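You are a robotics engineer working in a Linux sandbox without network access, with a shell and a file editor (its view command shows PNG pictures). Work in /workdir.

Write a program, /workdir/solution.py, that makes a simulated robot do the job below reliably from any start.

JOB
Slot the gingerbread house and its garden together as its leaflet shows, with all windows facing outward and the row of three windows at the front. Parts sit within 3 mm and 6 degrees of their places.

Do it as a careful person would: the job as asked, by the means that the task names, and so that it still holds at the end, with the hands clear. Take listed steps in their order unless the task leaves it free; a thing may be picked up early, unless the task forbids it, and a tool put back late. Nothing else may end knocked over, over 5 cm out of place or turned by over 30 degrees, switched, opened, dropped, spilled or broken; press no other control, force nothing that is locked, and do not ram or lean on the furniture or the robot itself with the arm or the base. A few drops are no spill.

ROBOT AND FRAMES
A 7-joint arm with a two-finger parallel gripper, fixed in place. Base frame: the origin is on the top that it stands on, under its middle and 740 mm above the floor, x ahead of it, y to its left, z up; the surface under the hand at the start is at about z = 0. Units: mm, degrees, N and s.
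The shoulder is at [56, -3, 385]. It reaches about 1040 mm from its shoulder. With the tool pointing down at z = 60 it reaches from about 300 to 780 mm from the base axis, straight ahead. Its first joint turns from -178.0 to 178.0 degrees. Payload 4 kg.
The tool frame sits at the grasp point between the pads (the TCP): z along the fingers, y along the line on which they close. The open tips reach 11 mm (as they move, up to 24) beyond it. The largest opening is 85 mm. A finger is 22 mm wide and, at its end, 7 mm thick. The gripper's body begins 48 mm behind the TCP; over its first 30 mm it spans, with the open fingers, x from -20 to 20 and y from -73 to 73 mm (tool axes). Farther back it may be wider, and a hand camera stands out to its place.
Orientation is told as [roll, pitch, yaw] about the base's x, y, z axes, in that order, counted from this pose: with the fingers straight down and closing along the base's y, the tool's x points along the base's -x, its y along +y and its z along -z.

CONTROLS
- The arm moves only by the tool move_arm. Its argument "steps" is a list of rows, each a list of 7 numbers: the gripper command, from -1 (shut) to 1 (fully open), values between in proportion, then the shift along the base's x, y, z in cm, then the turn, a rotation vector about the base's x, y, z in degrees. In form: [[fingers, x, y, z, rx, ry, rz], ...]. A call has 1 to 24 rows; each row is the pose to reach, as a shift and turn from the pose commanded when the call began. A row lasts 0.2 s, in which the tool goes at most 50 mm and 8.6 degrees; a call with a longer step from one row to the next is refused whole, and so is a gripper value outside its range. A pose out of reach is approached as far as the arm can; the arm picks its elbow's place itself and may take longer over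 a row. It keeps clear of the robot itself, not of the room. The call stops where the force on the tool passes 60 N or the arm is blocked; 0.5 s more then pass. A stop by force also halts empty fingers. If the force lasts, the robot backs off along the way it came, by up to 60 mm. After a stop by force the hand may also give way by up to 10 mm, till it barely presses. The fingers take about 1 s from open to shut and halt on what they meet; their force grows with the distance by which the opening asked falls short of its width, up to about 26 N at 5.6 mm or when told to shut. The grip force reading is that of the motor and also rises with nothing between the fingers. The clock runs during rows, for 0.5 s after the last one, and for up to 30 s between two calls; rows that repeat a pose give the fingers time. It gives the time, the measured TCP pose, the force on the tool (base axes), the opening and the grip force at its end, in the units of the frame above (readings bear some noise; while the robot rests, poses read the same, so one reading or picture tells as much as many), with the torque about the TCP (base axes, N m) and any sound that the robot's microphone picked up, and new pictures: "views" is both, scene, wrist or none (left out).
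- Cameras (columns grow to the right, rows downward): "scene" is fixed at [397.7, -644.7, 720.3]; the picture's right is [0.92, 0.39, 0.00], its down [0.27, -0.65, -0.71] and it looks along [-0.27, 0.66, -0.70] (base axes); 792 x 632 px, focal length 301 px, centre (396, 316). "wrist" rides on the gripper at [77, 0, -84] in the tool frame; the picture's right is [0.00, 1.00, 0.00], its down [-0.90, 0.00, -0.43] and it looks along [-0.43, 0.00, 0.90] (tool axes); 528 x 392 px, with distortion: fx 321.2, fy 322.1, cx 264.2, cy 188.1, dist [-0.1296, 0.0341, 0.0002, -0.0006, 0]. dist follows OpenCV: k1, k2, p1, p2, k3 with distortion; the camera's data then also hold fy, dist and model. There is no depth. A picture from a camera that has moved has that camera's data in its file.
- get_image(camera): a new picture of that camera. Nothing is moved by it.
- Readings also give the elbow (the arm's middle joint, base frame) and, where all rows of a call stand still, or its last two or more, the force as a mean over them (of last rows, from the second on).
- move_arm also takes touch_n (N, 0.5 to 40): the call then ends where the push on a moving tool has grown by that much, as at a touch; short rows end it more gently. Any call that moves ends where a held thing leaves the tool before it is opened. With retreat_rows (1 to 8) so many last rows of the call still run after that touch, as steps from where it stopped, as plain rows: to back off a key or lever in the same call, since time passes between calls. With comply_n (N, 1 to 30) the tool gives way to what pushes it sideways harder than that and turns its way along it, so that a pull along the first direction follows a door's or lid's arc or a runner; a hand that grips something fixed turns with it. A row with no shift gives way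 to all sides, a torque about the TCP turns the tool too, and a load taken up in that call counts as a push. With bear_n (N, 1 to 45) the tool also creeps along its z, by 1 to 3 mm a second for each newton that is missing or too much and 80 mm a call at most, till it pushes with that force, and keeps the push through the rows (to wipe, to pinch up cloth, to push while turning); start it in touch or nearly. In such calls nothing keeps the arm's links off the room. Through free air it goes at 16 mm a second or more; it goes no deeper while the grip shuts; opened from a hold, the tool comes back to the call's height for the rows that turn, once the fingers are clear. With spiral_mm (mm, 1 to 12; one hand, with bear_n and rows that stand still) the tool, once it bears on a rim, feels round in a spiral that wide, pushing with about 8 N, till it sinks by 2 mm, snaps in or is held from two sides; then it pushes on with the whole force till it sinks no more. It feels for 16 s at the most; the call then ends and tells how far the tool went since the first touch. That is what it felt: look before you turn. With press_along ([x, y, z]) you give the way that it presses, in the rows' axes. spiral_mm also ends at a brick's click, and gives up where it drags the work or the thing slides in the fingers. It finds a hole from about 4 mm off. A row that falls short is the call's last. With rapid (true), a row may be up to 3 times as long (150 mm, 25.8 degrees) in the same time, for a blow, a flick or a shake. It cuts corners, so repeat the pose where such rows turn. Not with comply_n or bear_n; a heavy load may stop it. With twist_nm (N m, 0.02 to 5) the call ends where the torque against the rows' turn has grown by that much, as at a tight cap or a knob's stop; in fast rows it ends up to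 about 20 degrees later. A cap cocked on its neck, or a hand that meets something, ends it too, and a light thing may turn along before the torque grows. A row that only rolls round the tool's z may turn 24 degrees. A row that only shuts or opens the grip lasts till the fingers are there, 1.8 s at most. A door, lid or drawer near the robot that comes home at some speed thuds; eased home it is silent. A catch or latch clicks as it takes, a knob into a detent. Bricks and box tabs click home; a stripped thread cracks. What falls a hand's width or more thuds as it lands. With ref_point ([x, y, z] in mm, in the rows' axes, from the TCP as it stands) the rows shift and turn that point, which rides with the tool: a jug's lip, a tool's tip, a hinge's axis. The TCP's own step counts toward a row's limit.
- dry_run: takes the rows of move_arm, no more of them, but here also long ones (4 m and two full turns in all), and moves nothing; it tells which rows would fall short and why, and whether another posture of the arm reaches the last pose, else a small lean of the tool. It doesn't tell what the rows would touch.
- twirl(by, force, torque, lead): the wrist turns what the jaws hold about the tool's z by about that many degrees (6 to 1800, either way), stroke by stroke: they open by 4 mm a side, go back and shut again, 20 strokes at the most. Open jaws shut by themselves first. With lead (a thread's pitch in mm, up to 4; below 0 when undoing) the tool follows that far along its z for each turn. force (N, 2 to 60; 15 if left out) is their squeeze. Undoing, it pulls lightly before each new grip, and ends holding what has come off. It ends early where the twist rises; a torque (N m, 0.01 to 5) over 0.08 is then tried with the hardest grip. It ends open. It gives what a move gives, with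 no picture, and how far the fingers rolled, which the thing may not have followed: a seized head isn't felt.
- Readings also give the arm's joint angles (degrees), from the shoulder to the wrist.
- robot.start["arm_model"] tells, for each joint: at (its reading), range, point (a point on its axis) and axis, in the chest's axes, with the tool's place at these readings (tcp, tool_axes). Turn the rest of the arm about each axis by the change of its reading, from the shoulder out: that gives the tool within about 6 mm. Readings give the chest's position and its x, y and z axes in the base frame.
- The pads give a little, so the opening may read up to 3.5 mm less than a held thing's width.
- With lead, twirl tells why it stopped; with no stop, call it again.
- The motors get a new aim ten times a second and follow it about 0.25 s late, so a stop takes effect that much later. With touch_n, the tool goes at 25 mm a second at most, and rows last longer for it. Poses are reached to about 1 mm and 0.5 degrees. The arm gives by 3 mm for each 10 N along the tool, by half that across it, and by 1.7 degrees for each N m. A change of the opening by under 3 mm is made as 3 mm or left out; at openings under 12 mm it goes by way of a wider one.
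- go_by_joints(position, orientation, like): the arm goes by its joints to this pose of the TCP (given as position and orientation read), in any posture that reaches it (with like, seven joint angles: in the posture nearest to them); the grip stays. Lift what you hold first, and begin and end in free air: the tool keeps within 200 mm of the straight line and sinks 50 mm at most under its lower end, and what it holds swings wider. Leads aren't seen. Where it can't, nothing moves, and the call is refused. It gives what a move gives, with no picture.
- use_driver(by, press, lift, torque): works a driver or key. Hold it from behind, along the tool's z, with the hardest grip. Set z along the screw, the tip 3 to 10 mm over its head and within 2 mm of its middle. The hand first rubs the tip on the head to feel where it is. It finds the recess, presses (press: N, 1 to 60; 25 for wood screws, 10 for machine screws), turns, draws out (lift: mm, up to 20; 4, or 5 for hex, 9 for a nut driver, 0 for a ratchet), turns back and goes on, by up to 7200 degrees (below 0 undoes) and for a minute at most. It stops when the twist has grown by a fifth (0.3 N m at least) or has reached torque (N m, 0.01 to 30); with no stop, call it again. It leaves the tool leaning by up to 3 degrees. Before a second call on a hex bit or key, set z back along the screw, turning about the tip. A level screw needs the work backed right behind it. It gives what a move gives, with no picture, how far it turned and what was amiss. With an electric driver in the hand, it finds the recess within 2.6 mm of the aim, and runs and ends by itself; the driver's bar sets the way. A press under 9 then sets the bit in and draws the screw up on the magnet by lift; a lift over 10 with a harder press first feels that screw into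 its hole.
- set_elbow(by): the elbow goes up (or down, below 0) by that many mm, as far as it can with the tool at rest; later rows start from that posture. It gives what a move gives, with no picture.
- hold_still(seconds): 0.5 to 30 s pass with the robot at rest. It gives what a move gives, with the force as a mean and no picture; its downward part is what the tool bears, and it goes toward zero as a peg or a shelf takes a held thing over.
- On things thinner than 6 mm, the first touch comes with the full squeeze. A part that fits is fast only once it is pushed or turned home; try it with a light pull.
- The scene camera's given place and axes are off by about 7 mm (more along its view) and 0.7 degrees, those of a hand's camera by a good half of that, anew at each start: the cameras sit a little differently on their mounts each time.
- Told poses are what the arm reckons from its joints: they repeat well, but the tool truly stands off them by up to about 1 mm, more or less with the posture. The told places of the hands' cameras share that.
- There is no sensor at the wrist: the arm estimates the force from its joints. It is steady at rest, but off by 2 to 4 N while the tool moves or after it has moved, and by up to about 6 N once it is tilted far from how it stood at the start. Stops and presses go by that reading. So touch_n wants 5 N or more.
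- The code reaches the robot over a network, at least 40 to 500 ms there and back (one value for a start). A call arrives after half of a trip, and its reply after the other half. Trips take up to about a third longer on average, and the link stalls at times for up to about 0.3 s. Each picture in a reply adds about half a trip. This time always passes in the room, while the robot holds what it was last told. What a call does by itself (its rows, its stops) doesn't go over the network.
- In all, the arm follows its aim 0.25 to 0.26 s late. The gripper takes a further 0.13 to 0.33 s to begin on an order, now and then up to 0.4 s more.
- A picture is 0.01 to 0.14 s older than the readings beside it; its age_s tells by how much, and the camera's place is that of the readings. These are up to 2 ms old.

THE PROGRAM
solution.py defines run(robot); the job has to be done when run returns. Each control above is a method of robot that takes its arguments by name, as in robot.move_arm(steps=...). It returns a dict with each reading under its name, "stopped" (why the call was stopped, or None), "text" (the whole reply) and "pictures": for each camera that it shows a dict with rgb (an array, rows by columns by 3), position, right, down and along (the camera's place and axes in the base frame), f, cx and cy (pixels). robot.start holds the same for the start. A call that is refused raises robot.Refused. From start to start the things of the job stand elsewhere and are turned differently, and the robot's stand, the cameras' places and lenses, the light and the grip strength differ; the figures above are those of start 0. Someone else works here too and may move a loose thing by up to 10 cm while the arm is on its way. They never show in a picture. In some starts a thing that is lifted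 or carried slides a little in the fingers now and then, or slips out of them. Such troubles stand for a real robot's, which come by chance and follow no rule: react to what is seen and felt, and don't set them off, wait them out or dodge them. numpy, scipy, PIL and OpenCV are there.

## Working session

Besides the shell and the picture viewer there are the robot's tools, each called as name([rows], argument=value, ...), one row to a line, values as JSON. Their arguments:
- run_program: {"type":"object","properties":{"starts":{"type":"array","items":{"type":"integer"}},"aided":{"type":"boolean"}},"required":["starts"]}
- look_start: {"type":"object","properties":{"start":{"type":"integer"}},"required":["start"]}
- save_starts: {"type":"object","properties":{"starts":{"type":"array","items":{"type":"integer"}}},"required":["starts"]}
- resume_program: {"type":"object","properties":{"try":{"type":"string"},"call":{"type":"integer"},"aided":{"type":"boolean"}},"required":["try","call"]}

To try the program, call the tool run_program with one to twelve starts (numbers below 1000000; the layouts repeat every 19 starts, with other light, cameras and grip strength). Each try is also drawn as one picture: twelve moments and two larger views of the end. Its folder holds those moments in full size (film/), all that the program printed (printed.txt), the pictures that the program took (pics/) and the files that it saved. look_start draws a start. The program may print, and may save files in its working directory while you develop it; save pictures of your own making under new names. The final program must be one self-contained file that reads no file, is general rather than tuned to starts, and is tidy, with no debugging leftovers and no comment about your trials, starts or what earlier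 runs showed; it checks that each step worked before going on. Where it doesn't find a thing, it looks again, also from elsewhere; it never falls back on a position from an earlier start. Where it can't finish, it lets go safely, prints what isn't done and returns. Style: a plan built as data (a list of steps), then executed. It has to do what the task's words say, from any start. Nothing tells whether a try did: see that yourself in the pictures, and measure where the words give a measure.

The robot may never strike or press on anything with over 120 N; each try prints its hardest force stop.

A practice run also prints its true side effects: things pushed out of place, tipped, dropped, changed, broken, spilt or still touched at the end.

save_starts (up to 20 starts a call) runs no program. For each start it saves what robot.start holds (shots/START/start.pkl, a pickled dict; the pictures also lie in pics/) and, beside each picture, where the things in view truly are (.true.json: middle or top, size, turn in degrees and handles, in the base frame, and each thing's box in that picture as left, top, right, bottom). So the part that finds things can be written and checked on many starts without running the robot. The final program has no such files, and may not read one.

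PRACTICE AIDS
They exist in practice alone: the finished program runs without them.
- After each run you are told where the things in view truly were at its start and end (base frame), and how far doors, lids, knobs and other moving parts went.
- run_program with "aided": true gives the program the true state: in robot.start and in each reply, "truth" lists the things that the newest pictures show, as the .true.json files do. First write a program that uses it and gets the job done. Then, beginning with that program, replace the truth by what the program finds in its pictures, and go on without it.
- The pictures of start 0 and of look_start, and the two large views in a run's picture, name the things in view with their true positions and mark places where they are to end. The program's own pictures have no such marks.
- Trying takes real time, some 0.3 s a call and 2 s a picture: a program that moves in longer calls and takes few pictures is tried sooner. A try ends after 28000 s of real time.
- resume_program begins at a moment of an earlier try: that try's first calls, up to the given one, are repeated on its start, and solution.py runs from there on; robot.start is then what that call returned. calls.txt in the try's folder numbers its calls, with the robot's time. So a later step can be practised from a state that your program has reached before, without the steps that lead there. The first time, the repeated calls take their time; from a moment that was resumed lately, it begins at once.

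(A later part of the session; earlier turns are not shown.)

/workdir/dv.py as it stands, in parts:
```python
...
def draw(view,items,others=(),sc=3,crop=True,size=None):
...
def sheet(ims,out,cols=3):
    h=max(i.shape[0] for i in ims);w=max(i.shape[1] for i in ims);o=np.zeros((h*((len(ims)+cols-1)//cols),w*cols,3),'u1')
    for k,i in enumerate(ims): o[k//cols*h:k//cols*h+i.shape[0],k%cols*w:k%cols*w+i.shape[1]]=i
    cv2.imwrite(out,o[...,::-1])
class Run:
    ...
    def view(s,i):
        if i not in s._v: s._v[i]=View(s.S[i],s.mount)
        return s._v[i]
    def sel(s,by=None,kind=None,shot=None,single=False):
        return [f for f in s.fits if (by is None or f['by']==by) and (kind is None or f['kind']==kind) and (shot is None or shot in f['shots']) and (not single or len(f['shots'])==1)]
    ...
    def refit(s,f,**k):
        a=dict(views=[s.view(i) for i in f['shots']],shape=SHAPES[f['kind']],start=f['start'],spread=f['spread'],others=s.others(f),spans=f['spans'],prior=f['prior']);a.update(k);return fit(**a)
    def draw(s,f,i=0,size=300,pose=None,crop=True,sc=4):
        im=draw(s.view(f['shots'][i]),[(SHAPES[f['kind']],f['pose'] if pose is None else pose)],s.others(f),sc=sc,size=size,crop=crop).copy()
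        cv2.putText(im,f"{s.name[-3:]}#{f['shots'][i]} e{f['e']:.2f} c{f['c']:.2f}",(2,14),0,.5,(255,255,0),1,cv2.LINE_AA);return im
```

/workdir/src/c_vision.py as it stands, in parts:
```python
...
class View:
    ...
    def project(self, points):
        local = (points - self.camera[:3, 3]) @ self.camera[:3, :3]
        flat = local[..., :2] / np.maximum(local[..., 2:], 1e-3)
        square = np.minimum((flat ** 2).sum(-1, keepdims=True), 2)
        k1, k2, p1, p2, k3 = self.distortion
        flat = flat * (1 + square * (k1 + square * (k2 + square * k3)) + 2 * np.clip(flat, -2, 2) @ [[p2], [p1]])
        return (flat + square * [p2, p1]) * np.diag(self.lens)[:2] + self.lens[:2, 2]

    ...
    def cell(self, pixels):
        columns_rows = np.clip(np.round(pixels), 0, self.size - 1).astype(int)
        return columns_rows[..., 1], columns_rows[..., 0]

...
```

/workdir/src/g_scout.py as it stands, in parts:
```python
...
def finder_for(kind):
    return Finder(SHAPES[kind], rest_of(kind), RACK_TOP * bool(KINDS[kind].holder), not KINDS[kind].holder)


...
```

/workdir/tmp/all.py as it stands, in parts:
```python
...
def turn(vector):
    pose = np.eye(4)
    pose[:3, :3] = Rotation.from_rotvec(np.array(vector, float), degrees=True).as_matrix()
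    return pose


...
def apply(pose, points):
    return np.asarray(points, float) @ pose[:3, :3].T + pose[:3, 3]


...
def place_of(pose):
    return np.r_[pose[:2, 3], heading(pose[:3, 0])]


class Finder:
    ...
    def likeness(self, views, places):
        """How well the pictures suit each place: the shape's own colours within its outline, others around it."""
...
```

```bash
cd /workdir; grep -v '^\[[0-9|]*\] search' runs/017_start1/dev.txt | cut -c1-220; echo ------; grep -v '^\[[0-9|]*\] search' runs/017_start8/dev.txt | cut -c1-220; ls runs/017_start1
```

```text
[13|2|24]   refused go_by_joints it found no way there; nothing moved
[14|2|26]   refused go_by_joints it found no way there; nothing moved
[64|18|117] calib [ 4.11  1.    8.55  0.   -0.1  -0.62] [ 453.4  -159.06   49.22] 13
[67|19|136] choose bay window 0.6 tilt 0 20 [ 714.32  140.48 -160.45] 0.0s
[70|20|144]   track bay0.88/87 [ 0.8  -0.37 -0.25 -0.13  0.19 -0.22]
[70|20|144]   track roof0.87/386 [-0.89 -0.23  0.96 -0.06 -0.08 -0.05]
[70|20|144]   track roof0.88/287 [-0.55 -0.25  0.98 -0.16 -0.04  0.01]
[70|20|144]   track pilla0.64/83 [-0.2  -0.02  1.49  0.08  0.03  2.65]
[70|20|144]   track stack0.64/125 [-0.29  0.38  0.44  0.27  0.25  0.08]
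[70|20|144]   track pot0.89/36 [-0.78  0.26 -0.63  0.17 -0.14 -1.6 ]
[70|20|144]   track pot0.87/35 [ 0.29 -0.99 -0.52  0.13 -0.03  0.17]
[70|20|144]   trim 1.05
[73|21|151]   track bay0.91/107 [ 1.54  0.84 -3.26 -0.05  0.41  0.55]
[74|22|153]   track bay0.94/165 [-0.32  0.19 -1.2  -0.06 -0.07  0.03]
[75|23|154]   track bay0.94/166 [ 0.11  0.06 -1.28 -0.01 -0.01  0.  ]
[76|23|156]   squeeze 0.8999999999999986 2.1 19.6
[77|24|158]   held bay0.96/105 bay0.98/105 bay0.96/105 bay0.95/105 [-0.26 -0.57  0.35 -0.21  0.07  0.45] F 1.4 19.6
[81|25|167]   held bay0.92/103 bay0.91/103 bay0.91/104 bay0.91/103 [-0.29 -0.47  0.41 -0.12  0.05  0.3 ] F 1.7 19.6
[81|25|167]   seat base0.65/470 off [ 0.25 -0.31 44.49  0.06 -0.2   0.1 ] hosts [-0. -0.  0.  0.] W [0.2, 1.4, -1.2]
[82|26|169]   held bay0.63/104 bay0.82/106 bay0.82/106 bay0.80/107 [ 0.  0.  0. -0.  0.  0.] F 1.6 19.6
[82|26|169]   seat base0.88/394 off [-2.58  0.34 15.64  0.28  1.25  0.14] hosts [0. 0. 0. 0.] W [-0.6, 0.7, -0.6]
[83|27|171]   held bay0.67/104 bay0.53/106 bay0.60/105 bay0.81/104 [ 0. -0. -0. -0. -0.  0.] F 1.9 19.6
[83|27|171]   seat base0.89/402 off [-3.36  0.16 17.12 -0.02  1.92 -0.63] hosts [ 0. -0. -0. -0.] W [0.3, 0.8, -0.3]
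[84|28|172]   held bay0.78/106 bay0.48/106 bay0.08/96 bay0.54/108 [-0.89 -0.26  0.96  0.1  -1.04 -0.17] F 1.4 19.6
[84|28|172]   seat base0.88/403 off [-2.82  0.08 15.88  0.18  1.39 -0.43] hosts [ 0. -0.  0. -0.] W [1.4, 0.2, 0.1]
[85|29|174]   held bay0.55/106 bay0.46/107 bay0.07/98 bay0.42/106 [ 0.23 -0.01 -0.36  0.05  0.12 -0.11] F 2.1 19.6
[85|29|174]   seat base0.83/415 off [ 1.26  0.11 13.1   0.06 -0.7   0.03] hosts [ 0.  0. -0.  0.] W [1.1, 1.3, -1.1]
[86|30|176]   held bay0.53/106 bay0.43/107 bay0.06/98 bay0.42/107 [ 0.31  0.02 -0.42 -0.14  0.25 -0.09] F 2.0 19.6
[86|30|176]   seat base0.84/409 off [ 0.83  0.34 14.21  0.12 -0.46 -0.01] hosts [ 0.  0.  0. -0.] W [0.1, 0.7, -0.6]
[87|31|178]   held bay0.56/106 bay0.48/106 bay0.07/98 bay0.52/107 [ 0.23  0.03 -0.36  0.15  0.15 -0.09] F 1.9 19.6
[87|31|178]   seat base0.84/413 off [ 0.19 -0.01 14.03  0.   -0.1   0.01] hosts [-0.  0.  0.  0.] W [-1.1, 1.1, 0.3]
[88|32|179]   held bay0.38/105 bay0.87/89 bay0.72/88 bay0.73/89 [ 0.  0. -0. -0.  0. -0.] F 2.3 19.6
[88|32|179]   seat base0.82/419 off [ 1.71  0.3  10.96  0.51 -5.2  -0.04] hosts [0. 0. 0. 0.] W [-1.2, 1.2, 1.2]
[89|33|180]   held bay0.60/102 bay0.44/104 bay0.66/98 bay0.42/106 [ 0.  0.  0. -0. -0. -0.] F 2.4 19.6
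[89|33|180]   seat base0.81/430 off [ 7.21 -0.57 11.37  0.25 -8.51  0.03] hosts [-0.  0. -0.  0.] W [-0.1, -0.5, -1.0]
[90|34|184]   held bay0.62/98 bay0.74/101 bay0.81/101 bay0.76/102 [-0.  0.  0.  0. -0.  0.] F 2.9 19.6
[90|34|184]   seat base0.85/398 off [-2.46  0.6  16.43  0.14  1.83  0.5 ] hosts [-0.  0.  0.  0.] W [0.0, 0.3, -1.4]
[91|35|185]   held bay0.78/100 bay0.79/99 bay0.67/103 bay0.77/100 [-0.33  0.07  0.39 -0.26 -0.49 -0.33] F 2.6 19.6
[91|35|185]   seat base0.86/387 off [-2.08  1.06 15.15 -0.22  1.15  0.2 ] hosts [ 0. -0.  0.  0.] W [0.4, 1.7, -0.1]
[92|36|187]   held bay0.75/103 bay0.76/103 bay0.21/111 bay0.77/103 [-1.   -0.48  1.05 -0.14 -1.55 -0.2 ] F 1.8 19.6
[92|36|187]   seat base0.85/397 off [-2.29  0.42 16.02  0.13  1.68 -0.  ] hosts [-0. -0.  0. -0.] W [0.3, 2.8, -0.9]
[93|37|189]   held bay0.64/100 bay0.40/106 bay0.62/99 bay0.39/106 [ 0.83  0.42 -1.17  0.08  2.12 -0.08] F 2.5 19.6
[93|37|189]   seat base0.82/407 off [ 4.78  0.38 12.1   0.17 -3.19  0.15] hosts [-0.  0.  0.  0.] W [0.6, 1.0, -0.8]
[94|38|191]   held bay0.53/102 bay0.64/98 bay0.64/99 bay0.64/97 [-0.  0.  0.  0.  0.  0.] F 1.9 19.6
[94|38|191]   seat base0.80/408 off [ 2.83  0.1  13.52 -0.07 -1.64 -0.07] hosts [-0.  0.  0. -0.] W [-1.7, 0.3, -0.2]
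[95|39|192]   held bay0.61/98 bay0.79/99 bay0.77/101 bay0.81/98 [ 0. -0.  0. -0.  0. -0.] F 2.1 19.6
[95|39|192]   seat base0.85/398 off [-2.27  0.62 15.47 -0.49  1.41 -0.3 ] hosts [0. 0. 0. 0.] W [-0.3, 0.4, -1.9]
[96|40|194]   held bay0.78/86 bay0.39/87 bay0.27/98 bay0.81/87 [ 0.26  0.05 -0.4   0.11  0.44  0.03] F 1.6 19.6
[96|40|194]   seat base0.86/395 off [-1.49  0.28  8.59 -0.39  0.98 -0.3 ] hosts [ 0.  0.  0. -0.] W [-0.6, 0.5, -1.6]
[97|41|196]   held bay0.79/83 bay0.45/86 bay0.43/89 bay0.38/93 [ 0.19 -0.45 -0.19 -0.31 -0.33  0.54] F 1.9 19.6
[100|42|200]   seat base0.69/481 off  hosts [ 0. -0.  0.  0.] W [-0.7, 0.2, -0.6]
[100|42|200] PLACED bay window bay0.90/108 [-2.    0.2  -0.64  0.11  2.4  -0.63]
[100|42|200] choose door 0.8 tilt 0 8 [ 349.68 -377.24   46.83] 0.0s
[103|43|209]   track door0.72/53 [-0.21  0.57 -0.87 -0.17  0.04  0.94]
[103|43|209]   trim 2.89
[106|44|217]   track door0.99/57 [ 0.41 -1.08  0.75 -0.01 -0.35 -1.17]
[107|45|219]   track door0.91/92 [ 0.56 -0.43  1.28 -0.1  -0.04 -0.47]
[108|46|220]   track door0.71/115 [ 0.39 -0.24  1.43 -0.22  0.05  0.41]
[115|46|232]   squeeze 0.7999999999999998 4.4 8.1
[116|47|234]   held door0.99/46 door0.97/46 door0.97/46 door1.00/45 [ 0.38 -0.55 -0.09 -0.26  0.56 -0.1 ] F 4.9 8.1
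[119|48|239]   held door0.91/46 door0.88/45 door0.91/40 door0.84/47 [ 0.46 -0.47 -0.07 -0.21  0.36  0.03] F 4.0 8.1
[119|48|239]   seat base0.73/563 off [ 0.52  1.07 44.62 -0.09  0.02  0.07] hosts [0. 0. 0. 0.] W [-0.9, -0.2, -0.3]
[120|49|240]   held door0.77/49 door0.95/26 door0.77/47 door0.92/50 [-0.  0.  0.  0.  0.  0.] F 5.1 8.1
[120|49|240]   seat base0.86/491 off [ 1.21  0.37 10.54  0.44 -4.91 -0.13] hosts [ 0. -0.  0. -0.] W [-1.7, 1.4, 0.5]
[121|50|243]   held door0.96/39 door0.92/47 door0.73/45 door0.90/53 [-0.27  0.2  -0.69  0.35  2.27  0.1 ] F 4.4 8.1
[121|50|243]   seat base0.81/495 off [-2.91 -0.15 14.44 -0.19  2.43  0.01] hosts [ 0.  0.  0. -0.] W [0.0, 1.4, -0.2]
[122|51|245]   held door0.91/49 door0.85/45 door0.77/47 door0.77/38 [ 0.2   0.06  0.18  0.13 -0.73 -0.17] F 4.8 8.1
[122|51|245]   seat base0.88/493 off [ 3.01 -0.28 14.85  0.07 -2.49 -0.29] hosts [-0.  0.  0.  0.] W [0.5, 1.6, -1.2]
[123|52|247]   held door0.79/46 door0.92/47 door0.97/40 door0.97/40 [ 0. -0.  0.  0.  0. -0.] F 4.5 8.1
[123|52|247]   seat base0.84/491 off [-1.9   0.3  15.31  0.05  2.33  0.56] hosts [ 0.  0.  0. -0.] W [-0.1, 1.3, -0.6]
[124|53|248]   held door0.77/41 door0.81/41 door0.64/50 door0.88/40 [-0.  0.  0. -0.  0. -0.] F 4.7 8.1
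[124|53|248]   seat base0.85/488 off [-0.28 -0.69 16.06 -0.34  2.76  0.46] hosts [-0.  0.  0. -0.] W [-1.8, 0.4, -0.1]
[125|54|250]   held door0.81/41 door0.70/53 door0.82/41 door0.65/48 [ 0.06  0.06 -0.13  0.3   0.18  0.18] F 4.2 8.1
[125|54|250]   seat base0.84/488 off [-1.14 -0.26 14.99 -0.32  1.81  0.17] hosts [-0.  0.  0.  0.] W [-0.5, 1.7, 0.4]
[126|55|252]   held door0.55/39 door0.69/54 door0.48/47 door0.66/54 [ 0.  0.  0.  0.  0. -0.] F 4.8 8.1
[126|55|252]   seat base0.87/491 off [ 3.04 -0.23 16.42 -0.54 -1.18  0.29] hosts [ 0. -0.  0. -0.] W [0.5, 0.5, -0.3]
[127|56|254]   held door0.99/34 door0.88/54 door0.90/53 door0.93/43 [ 0.12  0.21 -0.33 -0.11  1.83  0.14] F 4.9 8.1
[127|56|254]   seat base0.87/501 off [ 0.53 -0.69 10.19 -0.53  0.68  0.41] hosts [ 0.  0. -0. -0.] W [1.6, -0.6, 1.2]
[128|57|255]   held door0.92/44 door0.91/49 door0.77/48 door0.95/43 [ 0.11 -0.08  0.09 -0.35  0.26 -0.13] F 4.9 8.1
[128|57|255]   seat base0.87/493 off [ 2.04 -0.33 14.08 -0.21 -0.93  0.14] hosts [-0.  0.  0. -0.] W [0.0, 0.4, -0.8]
[129|58|257]   held door0.74/42 door0.73/48 door0.76/52 door0.76/48 [-0.14  0.14 -0.3   0.11  2.32  0.21] F 4.7 8.1
[129|58|257]   seat base0.84/491 off [-2.3  -0.41 14.27 -0.71  2.11  0.46] hosts [0. 0. 0. 0.] W [-0.7, 2.6, -0.7]
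[130|59|258]   held door0.56/54 door0.49/59 door0.51/51 door0.45/51 [ 0.79  0.63  0.14  0.35 -0.78  0.06] F 4.7 8.1
[130|59|258]   seat base0.87/503 off [ 2.73  0.81 14.64 -0.16 -2.55 -0.21] hosts [-0.  0.  0. -0.] W [-0.6, 1.9, -0.2]
[131|60|260]   held door0.57/48 door0.61/46 door0.51/53 door0.62/50 [ 0. -0.  0. -0. -0. -0.] F 5.2 8.1
[131|60|260]   seat base0.85/505 off [ 2.33 -0.05 22.64  0.76  6.27 -0.4 ] hosts [-0.  0.  0. -0.] W [-0.3, 1.0, -1.6]
[132|61|262]   held door0.68/52 door0.58/51 door0.68/52 door0.54/47 [ 0.09 -0.13  0.2   0.06  0.26  0.18] F 4.8 8.1
[132|61|262]   seat base0.85/505 off [ 0.5  -0.28 20.09  0.21  3.05  0.44] hosts [ 0. -0. -0. -0.] W [-0.1, 1.1, 4.1]
[133|62|264]   held door0.64/45 door0.57/49 door0.60/51 door0.58/41 [ 0.48 -0.08  0.61  0.04  1.23 -0.  ] F 4.8 8.1
[133|62|264]   seat base0.86/499 off [-0.   -0.23 19.27 -0.12  2.39 -0.32] hosts [ 0. -0.  0. -0.] W [-0.4, 2.2, 4.3]
[134|63|266]   held door0.72/54 door0.81/48 door0.57/46 door0.67/47 [0. 0. 0. 0. 0. 0.] F 4.8 8.1
[134|63|266]   seat base0.87/499 off [ 2.5  -0.27 15.94  0.28 -3.61 -0.11] hosts [0. 0. 0. 0.] W [-0.7, 0.9, 4.6]
[135|64|267]   held door0.45/41 door0.55/40 door0.66/46 door0.54/29 [ 0. -0.  0. -0. -0.  0.] F 5.0 8.1
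[135|64|267]   seat base0.87/505 off [ 1.24 -0.15 12.01 -0.48 -3.72 -0.26] hosts [ 0. -0.  0. -0.] W [0.2, 1.3, 4.4]
[136|65|269]   held door0.61/51 door0.62/52 door0.42/38 door0.58/55 [ 0.02 -0.03  0.42  0.32 -1.29 -0.03] F 4.6 8.1
[136|65|269]   seat base0.85/502 off [ 1.39 -0.24 12.46 -0.7  -5.01 -0.36] hosts [ 0. -0.  0. -0.] W [0.6, -0.2, 0.3]
[137|66|271]   held door0.45/53 door0.62/38 door0.74/39 door0.51/56 [ 0.  0. -0. -0. -0.  0.] F 4.1 8.1
[137|66|271]   seat base0.83/515 off [-5.85  1.   17.91  1.13  9.32  0.46] hosts [-0.  0.  0.  0.] W [-0.4, 0.4, -0.9]
[138|67|274]   held door0.39/39 door0.55/38 door0.55/38 door0.55/38 [ 0.  0.  0.  0. -0. -0.] F 4.6 8.1
[138|67|274]   seat base0.86/540 off [-1.27  0.42 14.03  0.1   1.02  0.07] hosts [ 0. -0.  0. -0.] W [-1.4, -0.3, 1.0]
[139|68|276]   held door0.63/39 door0.64/39 door0.63/38 door0.64/39 [-0.01 -0.14 -0.01 -0.3   0.08 -0.04] F 4.7 8.1
[139|68|276]   seat base0.85/534 off [-1.27 -0.68 14.03  0.25  0.7   0.08] hosts [ 0.  0.  0. -0.] W [-0.8, 0.4, -1.4]
[140|69|278]   held door0.67/39 door0.69/38 door0.66/39 door0.97/43 [-0.  0.  0. -0. -0.  0.] F 4.3 8.1
[140|69|278]   seat base0.88/519 off [ 2.71 -0.72 17.11 -0.15  0.22  0.05] hosts [-0.  0.  0. -0.] W [-1.2, 0.6, 0.3]
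[141|70|280]   held door0.79/34 door0.68/40 door0.42/42 door0.67/40 [ 0.79  0.38 -0.29 -0.24  1.09  0.06] F 4.5 8.1
[141|70|280]   seat base0.85/533 off [-0.99 -0.73 16.41  0.03  1.35  0.15] hosts [0. 0. 0. 0.] W [-0.7, 1.7, 2.2]
[142|71|282]   held door0.86/46 door0.64/39 door0.64/38 door0.64/38 [-0.2   0.04  0.33 -0.56 -0.94 -0.27] F 4.5 8.1
[142|71|282]   seat base0.87/523 off [ 2.74 -0.91 16.95  0.5  -1.36 -0.12] hosts [-0.  0.  0. -0.] W [0.4, 0.8, 2.9]
[143|72|283]   held door0.90/43 door0.74/26 door0.74/26 door0.57/31 [ 0.75  0.3   1.06 -0.76 -0.58 -0.12] F 4.2 8.1
[143|72|283]   seat base0.87/523 off [ 1.73 -0.7  12.79  0.56 -1.15  0.08] hosts [-0.  0.  0. -0.] W [1.9, 0.3, 4.6]
[144|73|284]   held door0.91/42 door0.78/45 door0.66/24 door0.34/20 [ 0.67  0.16  1.13 -0.62 -0.71  0.01] F 4.3 8.1
[144|73|284]   seat base0.86/526 off [ 1.54 -0.65 12.56  0.55 -1.28  0.19] hosts [ 0. -0. -0. -0.] W [0.6, 0.2, 2.1]
[145|74|286]   held door0.76/42 door0.75/41 door0.54/29 door0.46/32 [ 0.05 -0.14  1.25  0.26 -0.98  0.08] F 4.6 8.1
[145|74|286]   seat base0.87/503 off [ 1.7  -0.16 14.06 -0.92 -0.49  0.09] hosts [ 0. -0. -0.  0.] W [0.0, 1.3, 0.3]
[146|75|288]   held door0.73/45 door0.51/29 door0.50/29 door0.42/44 [-0.54 -0.36  1.43  0.3  -1.94  0.03] F 4.6 8.1
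[146|75|288]   seat base0.86/509 off [ 1.71 -0.11 14.33 -0.1  -1.05 -0.03] hosts [ 0. -0.  0. -0.] W [0.6, 0.1, -0.3]
[147|76|290]   held door0.60/45 door0.50/30 door0.50/29 door0.30/37 [-0.05 -0.26  1.01  0.29 -2.34  0.04] F 4.0 8.1
[147|76|290]   seat base0.84/509 off [ 1.35 -0.21 13.38 -0.27 -0.72 -0.01] hosts [-0.  0.  0.  0.] W [-0.1, 1.2, -0.8]
[148|77|291]   held door0.73/46 door0.57/28 door0.50/29 door0.49/44 [-0.55 -0.36  1.45  0.06 -2.2   0.04] F 4.5 8.1
[148|77|291]   seat base0.86/511 off [ 1.91 -0.2  14.7   0.2  -0.11  0.03] hosts [-0.  0.  0. -0.] W [-0.2, 1.3, 0.1]
[149|78|293]   held door0.50/45 door0.62/28 door0.53/29 door0.55/32 [-0.  0.  0.  0. -0. -0.] F 4.5 8.1
[149|78|293]   seat base0.81/523 off [-6.63  0.92 16.28  0.95  8.06 -0.01] hosts [0. 0. 0. 0.] W [1.0, 1.8, -0.7]
[150|79|296]   held door0.64/29 door0.61/29 door0.61/29 door0.61/29 [ 0.05  0.01  0.02 -0.17 -0.14 -0.07] F 4.4 8.1
[150|79|296]   seat base0.81/539 off [-2.72  0.45 15.51  0.87  3.9  -0.2 ] hosts [0. 0. 0. 0.] W [-0.3, 1.4, 0.1]
[151|80|297]   held door0.54/27 door0.34/29 door0.28/29 door0.86/32 [ 0.  0.  0.  0. -0.  0.] F 4.4 8.1
[151|80|297]   seat base0.84/528 off [ 1.04 -0.59 13.55  0.39  1.42 -0.06] hosts [-0.  0.  0.  0.] W [-1.2, 1.4, 4.0]
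[152|81|298]   held door0.82/32 door0.31/29 door0.25/29 door0.81/31 [-0.49 -0.11 -0.52  0.26  0.12  0.23] F 4.7 8.1
[152|81|298]   seat base0.86/526 off [ 0.91 -0.57 12.91  0.06  1.54  0.12] hosts [ 0. -0.  0.  0.] W [0.4, 1.5, 1.8]
[153|82|300]   held door0.28/30 door0.47/27 door0.25/30 door0.47/27 [-0. -0.  0.  0.  0. -0.] F 4.9 8.1
[153|82|300]   seat base0.82/513 off [-6.41  0.82 11.64  0.    3.49 -0.05] hosts [-0.  0.  0. -0.] W [0.2, 1.5, 1.4]
[154|83|302]   held door0.39/29 door0.35/29 door0.36/29 door0.38/28 [ 0.04  0.01  0.04  0.05 -0.08  0.01] F 4.7 8.1
[154|83|302]   seat base0.78/533 off [-1.58  0.89 13.09 -0.24  0.45 -0.01] hosts [-0.  0.  0. -0.] W [-0.3, 0.4, -1.8]
[155|84|304]   held door0.46/28 door0.50/29 door0.63/29 door0.83/31 [-0.  0.  0.  0. -0.  0.] F 4.9 8.1
[155|84|304]   seat base0.72/543 off [ 1.67 -0.72 17.33 -0.41 -1.83  0.1 ] hosts [ 0. -0.  0.  0.] W [-2.0, 2.0, -1.7]
[156|85|306]   held door0.67/32 door0.46/28 door0.20/32 door0.35/28 [ 0.11  0.24 -0.64  0.56  3.11  0.23] F 4.6 8.1
[156|85|306]   seat base0.80/534 off [-2.31 -0.47 14.53 -0.88  2.16  0.12] hosts [0. 0. 0. 0.] W [0.9, 0.9, -0.7]
[157|86|307]   held door0.84/32 door0.88/31 door0.30/28 door0.90/32 [ 0.  0.  0. -0.  0. -0.] F 4.6 8.1
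[157|86|307]   seat base0.78/521 off [ 0.97 -0.55 14.89 -0.05 -1.28 -0.04] hosts [ 0.  0.  0. -0.] W [-0.2, 1.7, -0.4]
[158|87|309]   held door0.87/33 door0.36/28 door0.39/28 door0.39/28 [-0.21 -0.04 -0.    0.16 -0.39 -0.07] F 4.5 8.1
[158|87|309]   seat base0.84/526 off [ 0.94 -0.61 14.83  0.   -1.28 -0.16] hosts [ 0. -0.  0.  0.] W [0.5, 1.6, 0.8]
[159|88|311]   held door0.94/26 door0.90/31 door0.76/29 door0.94/26 [ 0.46  0.45 -0.18  0.57  1.25  0.23] F 5.1 8.1
[159|88|311]   seat base0.80/527 off [-0.2  -0.65 10.37 -0.47  0.33  0.14] hosts [0. 0. 0. 0.] W [1.8, 1.6, 5.5]
------
[35|10|66]   refused go_by_joints it found no way there; nothing moved
[66|19|151] calib [ 4.37  4.41 -1.92 -0.06 -0.15  0.34] [322.11 290.23 -98.64] 2
[80|23|195] choose bay window 4.3 tilt -10 38 [398.72 674.82 -35.29] 0.0s
[83|24|205]   track bay0.70/109 [-1.25 -1.73  1.71 -0.2   0.27  0.69]
[83|24|205]   track roof0.81/363 [ 2.08 -0.46  1.59 -0.14 -0.25 -0.06]
[83|24|205]   track pilla0.61/58 [-0.65  1.56  0.77 -0.    0.04  7.3 ]
[83|24|205]   track stack0.76/77 [ 1.71  0.16 -0.1   0.12  0.3  -0.45]
[83|24|205]   track pot0.83/29 [-1.23 -0.96 -0.13 -0.02 -0.02  0.24]
[83|24|205]   trim 2.11
[87|25|218]   track bay0.92/116 [ 3.18  1.18 -0.9  -0.02  0.16 -0.03]
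[88|26|220]   track bay0.60/178 [ 0.2  -0.18 -0.52 -0.22  0.01  0.27]
[89|26|223]   squeeze 0.8999999999999986 1.2 37.4
[90|27|225]   held bay0.84/130 bay0.85/130 bay0.84/131 bay0.84/131 [ 0.46 -1.22 -0.26  0.56 -0.16 -0.41] F 1.0 37.4
[94|28|234]   held bay0.61/133 bay0.25/129 bay0.24/128 bay0.27/131 [ 0.83 -1.7  -0.64  0.38 -0.5  -0.31] F 0.8 37.4
[94|28|234]  ! see_seat the base isn't where it was [('base', 0.26)]
calls.txt
dev.txt
film
film.png
fits.pkl
log.pkl
pics
printed.txt
shots.pkl
solution.py
```

```bash
cd /workdir; cat > tmp/v1.py <<'E'
exec(open('dv.py').read())
R=Run('017_start1')
ims=[]
for sh in (24,25,26,29,31,40):
    F=R.sel('see_held',shot=sh)
    ims.append(R.draw(F[0],size=440))
sheet(ims,'pics/v1.png',3)
ims=[]
for sh in (47,48,49,50,52,56):
    F=R.sel('see_held',shot=sh)
    ims.append(R.draw(F[0],size=440))
sheet(ims,'pics/v2.png',3)
sheet([R.draw(R.sel('see_seat',shot=sh)[0],size=700,crop=False) for sh in (25,31,48,52)],'pics/v3.png',2)
E
python tmp/v1.py
```

```text
(no output)
```

View /workdir/pics/v1.png

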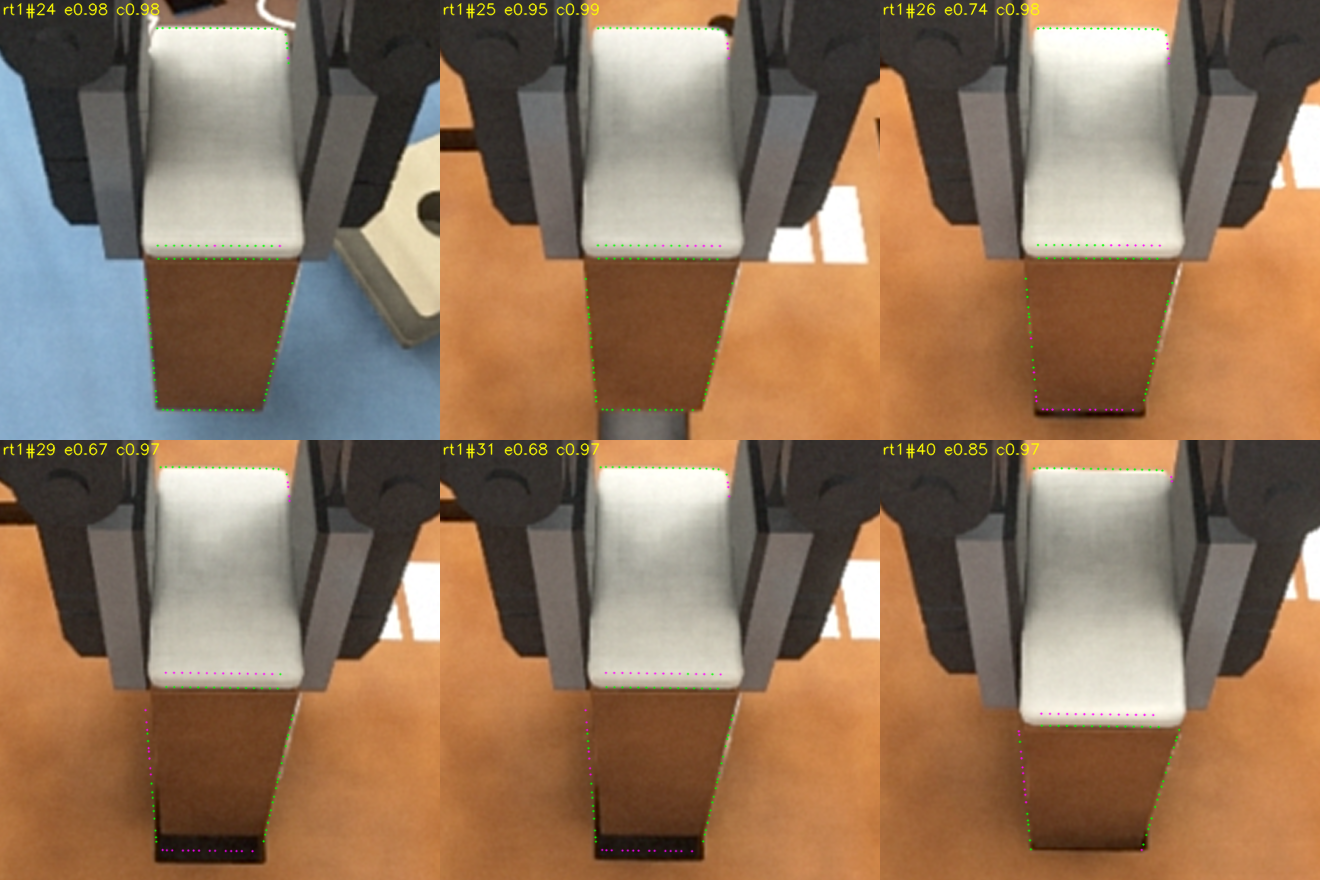

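View /workdir/pics/v2.png

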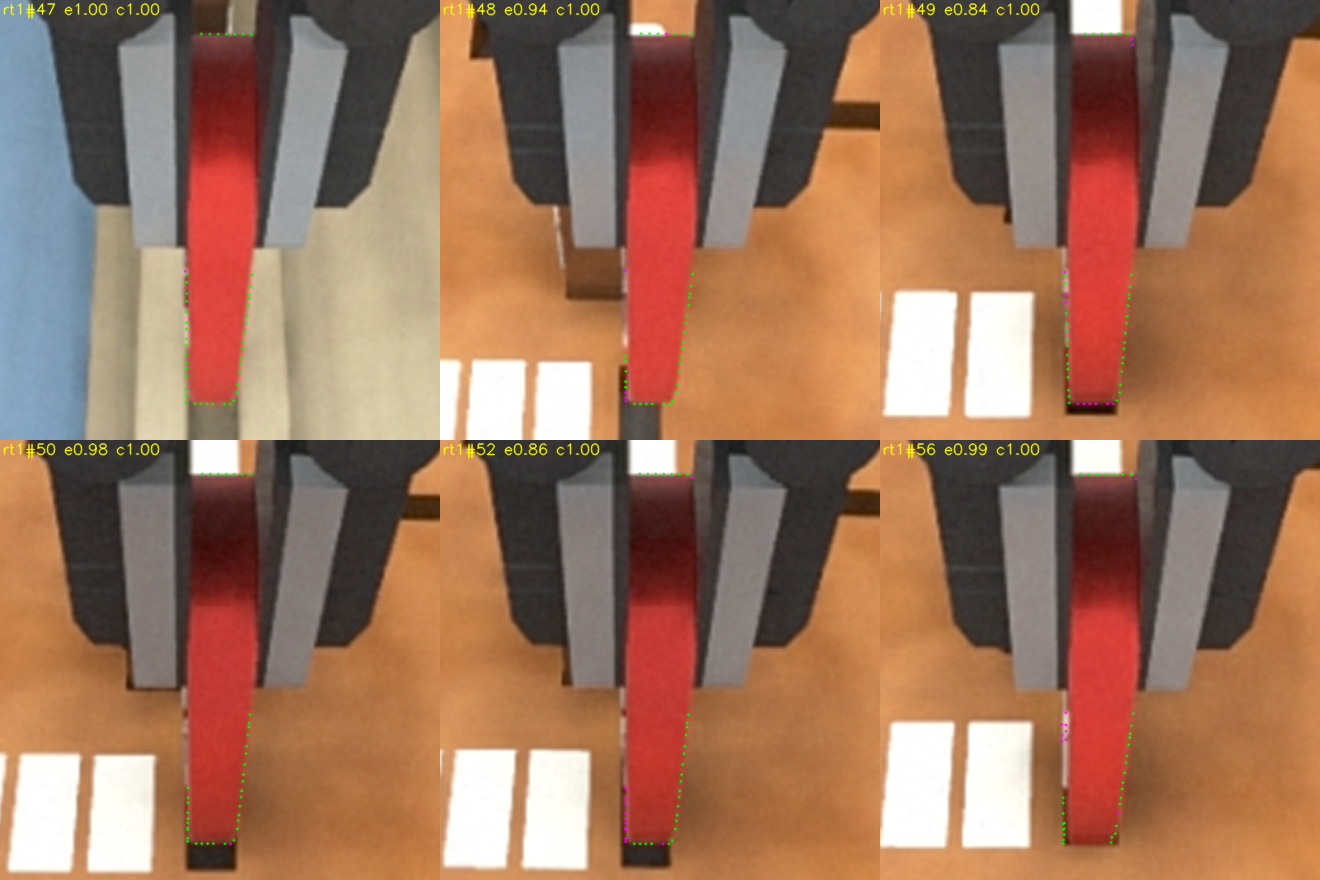

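View /workdir/pics/v3.png

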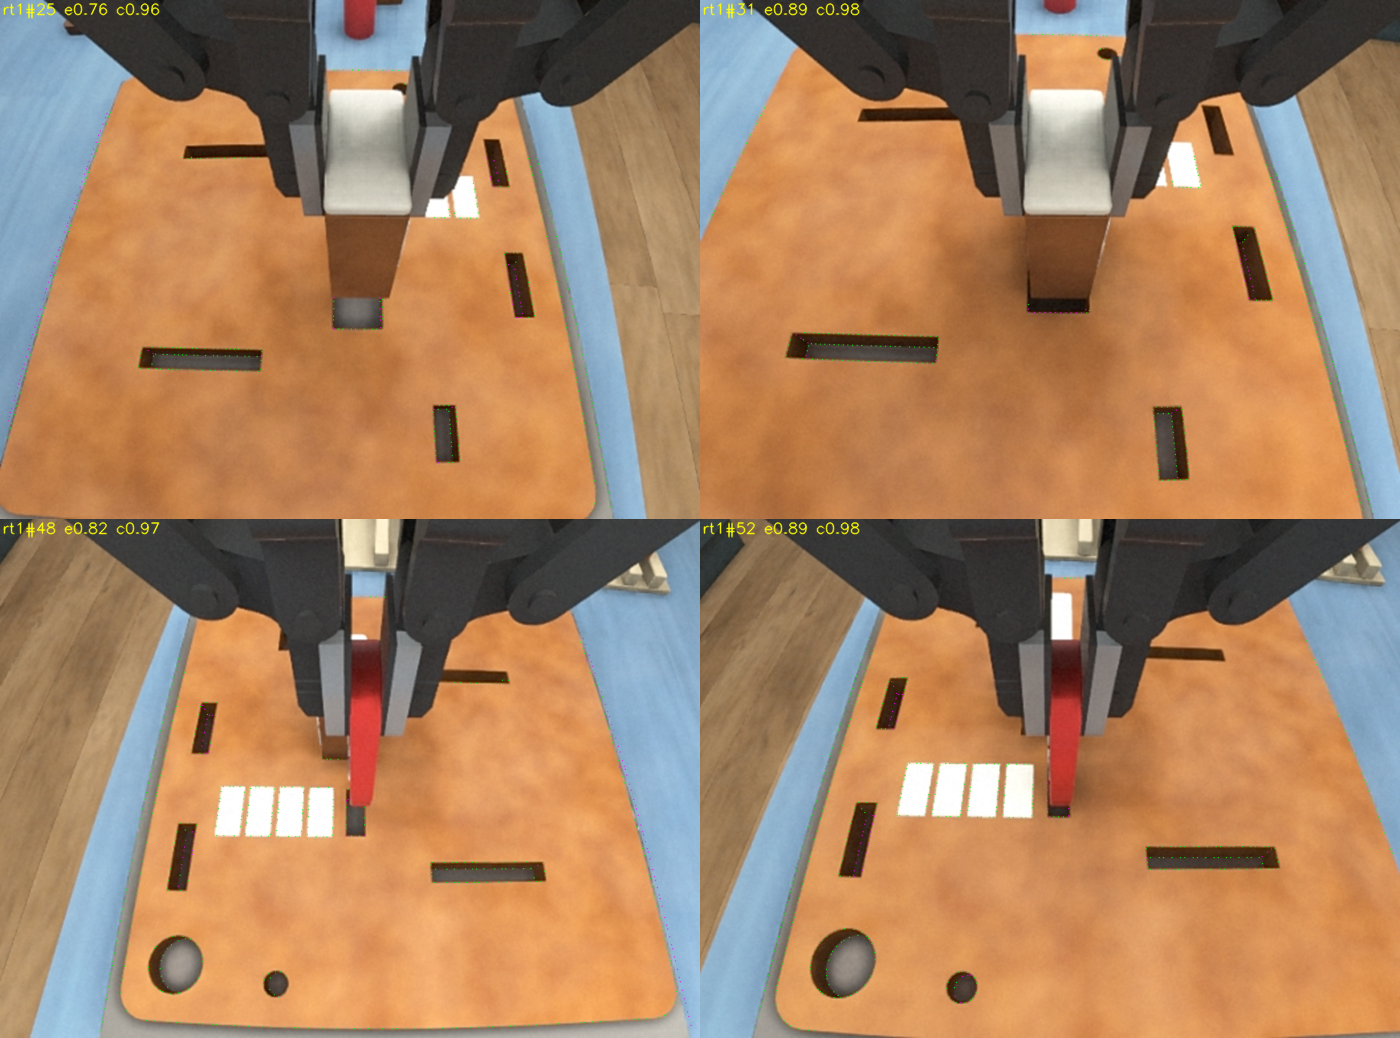

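```bash
cd /workdir
grep 'search base' runs/017_start8/dev.txt runs/017_start1/dev.txt; cat > tmp/v1.py <<'E'
exec(open('dv.py').read())
R=Run('017_start8')
F=R.sel('settle','base')
for f in F: print(f['shots'],f['q'],f['e'],f['c'],f['n'],place_of(f['pose']))
f=max(F,key=lambda f:f['q'])
for yaw in (0,90,180,270):
    g=R.refit(f,start=f['pose']@turn(yaw*Z));print(yaw,g.quality,g.edges,g.colours,g.count,finder_for('base').likeness([R.view(f['shots'][0])],place_of(g.pose)[None]))
sheet([R.draw(f,size=700,crop=False)],'pics/v1.png',1)
R=Run('017_start1')
v=R.view(29)
import colorsys
f=R.sel('see_held',shot=29)[0]
p=v.project(apply(f['pose'],[(19,0,z) for z in np.arange(-8,12,1.)]+[(-19,0,z) for z in np.arange(-8,12,1.)]))
for q in p: c=v.rgb[v.cell(q)];print(q,c,np.array(colorsys.rgb_to_hsv(*c/255))*[360,1,1])
E
python tmp/v1.py
```

```text
runs/017_start8/dev.txt:[4|0|10] search base 0.71[320,296,-8] 0.65[319,295,-98] 0.40[319,296,172] 0.4s
runs/017_start8/dev.txt:[7|1|16] search base 0.51[324,296,-98] 0.42[324,297,-9] 0.12[383,288,82] 0.4s
runs/017_start1/dev.txt:[4|0|9] search base 0.65[459,-160,49] 0.39[460,-159,138] 0.37[460,-159,-41] 0.5s
[0] 0.7056091113876188 0.810617462122374 0.934717761693841 230 [319.69 296.25  -8.23]
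[0] 0.6542888070414251 0.7696353305628398 0.9390397869270146 223 [319.28 295.12 -98.25]
[0] 0.39942049134295154 0.5745412129321015 0.8411958518986953 298 [319.16 296.31 171.62]
[0] 0.030324386971745915 0.12188970954906307 0.5077885848247328 425 [315.61 347.3   62.52]
[1] 0.4241720495040399 0.6098689069305782 0.7931852301467612 599 [323.72 296.52  -8.54]
[1] 0.1227503419904836 0.29136717581267857 0.6091490177944174 614 [382.74 287.88  81.88]
[1] 0.5090517807453304 0.6818593722413346 0.8174091203630701 501 [323.59 296.37 -98.34]
[1] 0.07239072149378975 0.22718915851016563 0.44689243333473777 532 [423.54 282.13 -97.78]
0 0.7645800669353774 0.8739596573197437 0.8757331420889086 219 [0.54]
90 0.6939584783582523 0.809598741962113 0.9075227027168005 278 [0.45]
180 0.4384550291225356 0.6103766357552648 0.8453886410463607 287 [0.56]
270 0.5944066177735191 0.7391644129056577 0.8748712059777677 233 [0.54]
[257.8  220.83] [91 49 22] [23.48  0.76  0.36]
[257.74 221.92] [92 51 24] [23.82  0.74  0.36]
[257.69 223.03] [91 48 24] [21.49  0.74  0.36]
[257.63 224.14] [91 48 23] [22.06  0.75  0.36]
[257.58 225.27] [89 45 20] [21.74  0.78  0.35]
[257.52 226.41] [89 45 20] [21.74  0.78  0.35]
[257.46 227.56] [79 45 23] [23.57  0.71  0.31]
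[257.41 228.73] [98 72 53] [25.33  0.46  0.38]
[257.35 229.9 ] [151 133 115] [30.    0.24  0.59]
[257.29 231.09] [160 146 128] [33.75  0.2   0.63]
[257.23 232.3 ] [161 150 131] [38.    0.19  0.63]
[257.17 233.51] [192 185 165] [44.44  0.14  0.75]
[257.11 234.74] [200 192 174] [41.54  0.13  0.78]
[257.05 235.98] [203 195 178] [40.8   0.12  0.8 ]
[256.99 237.24] [199 192 174] [43.2   0.13  0.78]
[256.93 238.51] [198 193 177] [45.71  0.11  0.78]
[256.86 239.8 ] [199 193 175] [45.    0.12  0.78]
[256.8  241.09] [195 191 172] [49.57  0.12  0.76]
[256.74 242.41] [191 188 168] [52.17  0.12  0.75]
[256.67 243.74] [188 184 166] [49.09  0.12  0.74]
[257.62 151.74] [115  68  36] [24.3   0.69  0.45]
[257.56 152.55] [108  68  41] [24.18  0.62  0.42]
[257.49 153.38] [108  67  41] [23.28  0.62  0.42]
[257.43 154.21] [56 30 13] [23.72  0.77  0.22]
[257.37 155.05] [24 10  1] [23.48  0.96  0.09]
[257.3 155.9] [19 11  6] [23.08  0.68  0.07]
[257.23 156.76] [19 12  9] [18.    0.53  0.07]
[257.17 157.64] [17 11  8] [20.    0.53  0.07]
[257.1  158.52] [18 13  9] [26.67  0.5   0.07]
[257.03 159.42] [18 13  9] [26.67  0.5   0.07]
[256.96 160.33] [16 11  7] [26.67  0.56  0.06]
[256.89 161.25] [13  9  5] [30.    0.62  0.05]
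[256.82 162.18] [15 11  9] [20.    0.4   0.06]
[256.75 163.12] [18 13  9] [26.67  0.5   0.07]
[256.67 164.08] [17  9  5] [20.    0.71  0.07]
[256.6  165.05] [21 11  6] [20.    0.71  0.08]
[256.53 166.03] [37 21 12] [21.6   0.68  0.15]
[256.45 167.03] [51 29 15] [23.33  0.71  0.2 ]
[256.37 168.03] [56 30 15] [21.95  0.73  0.22]
[256.29 169.06] [59 31 16] [20.93  0.73  0.23]
```

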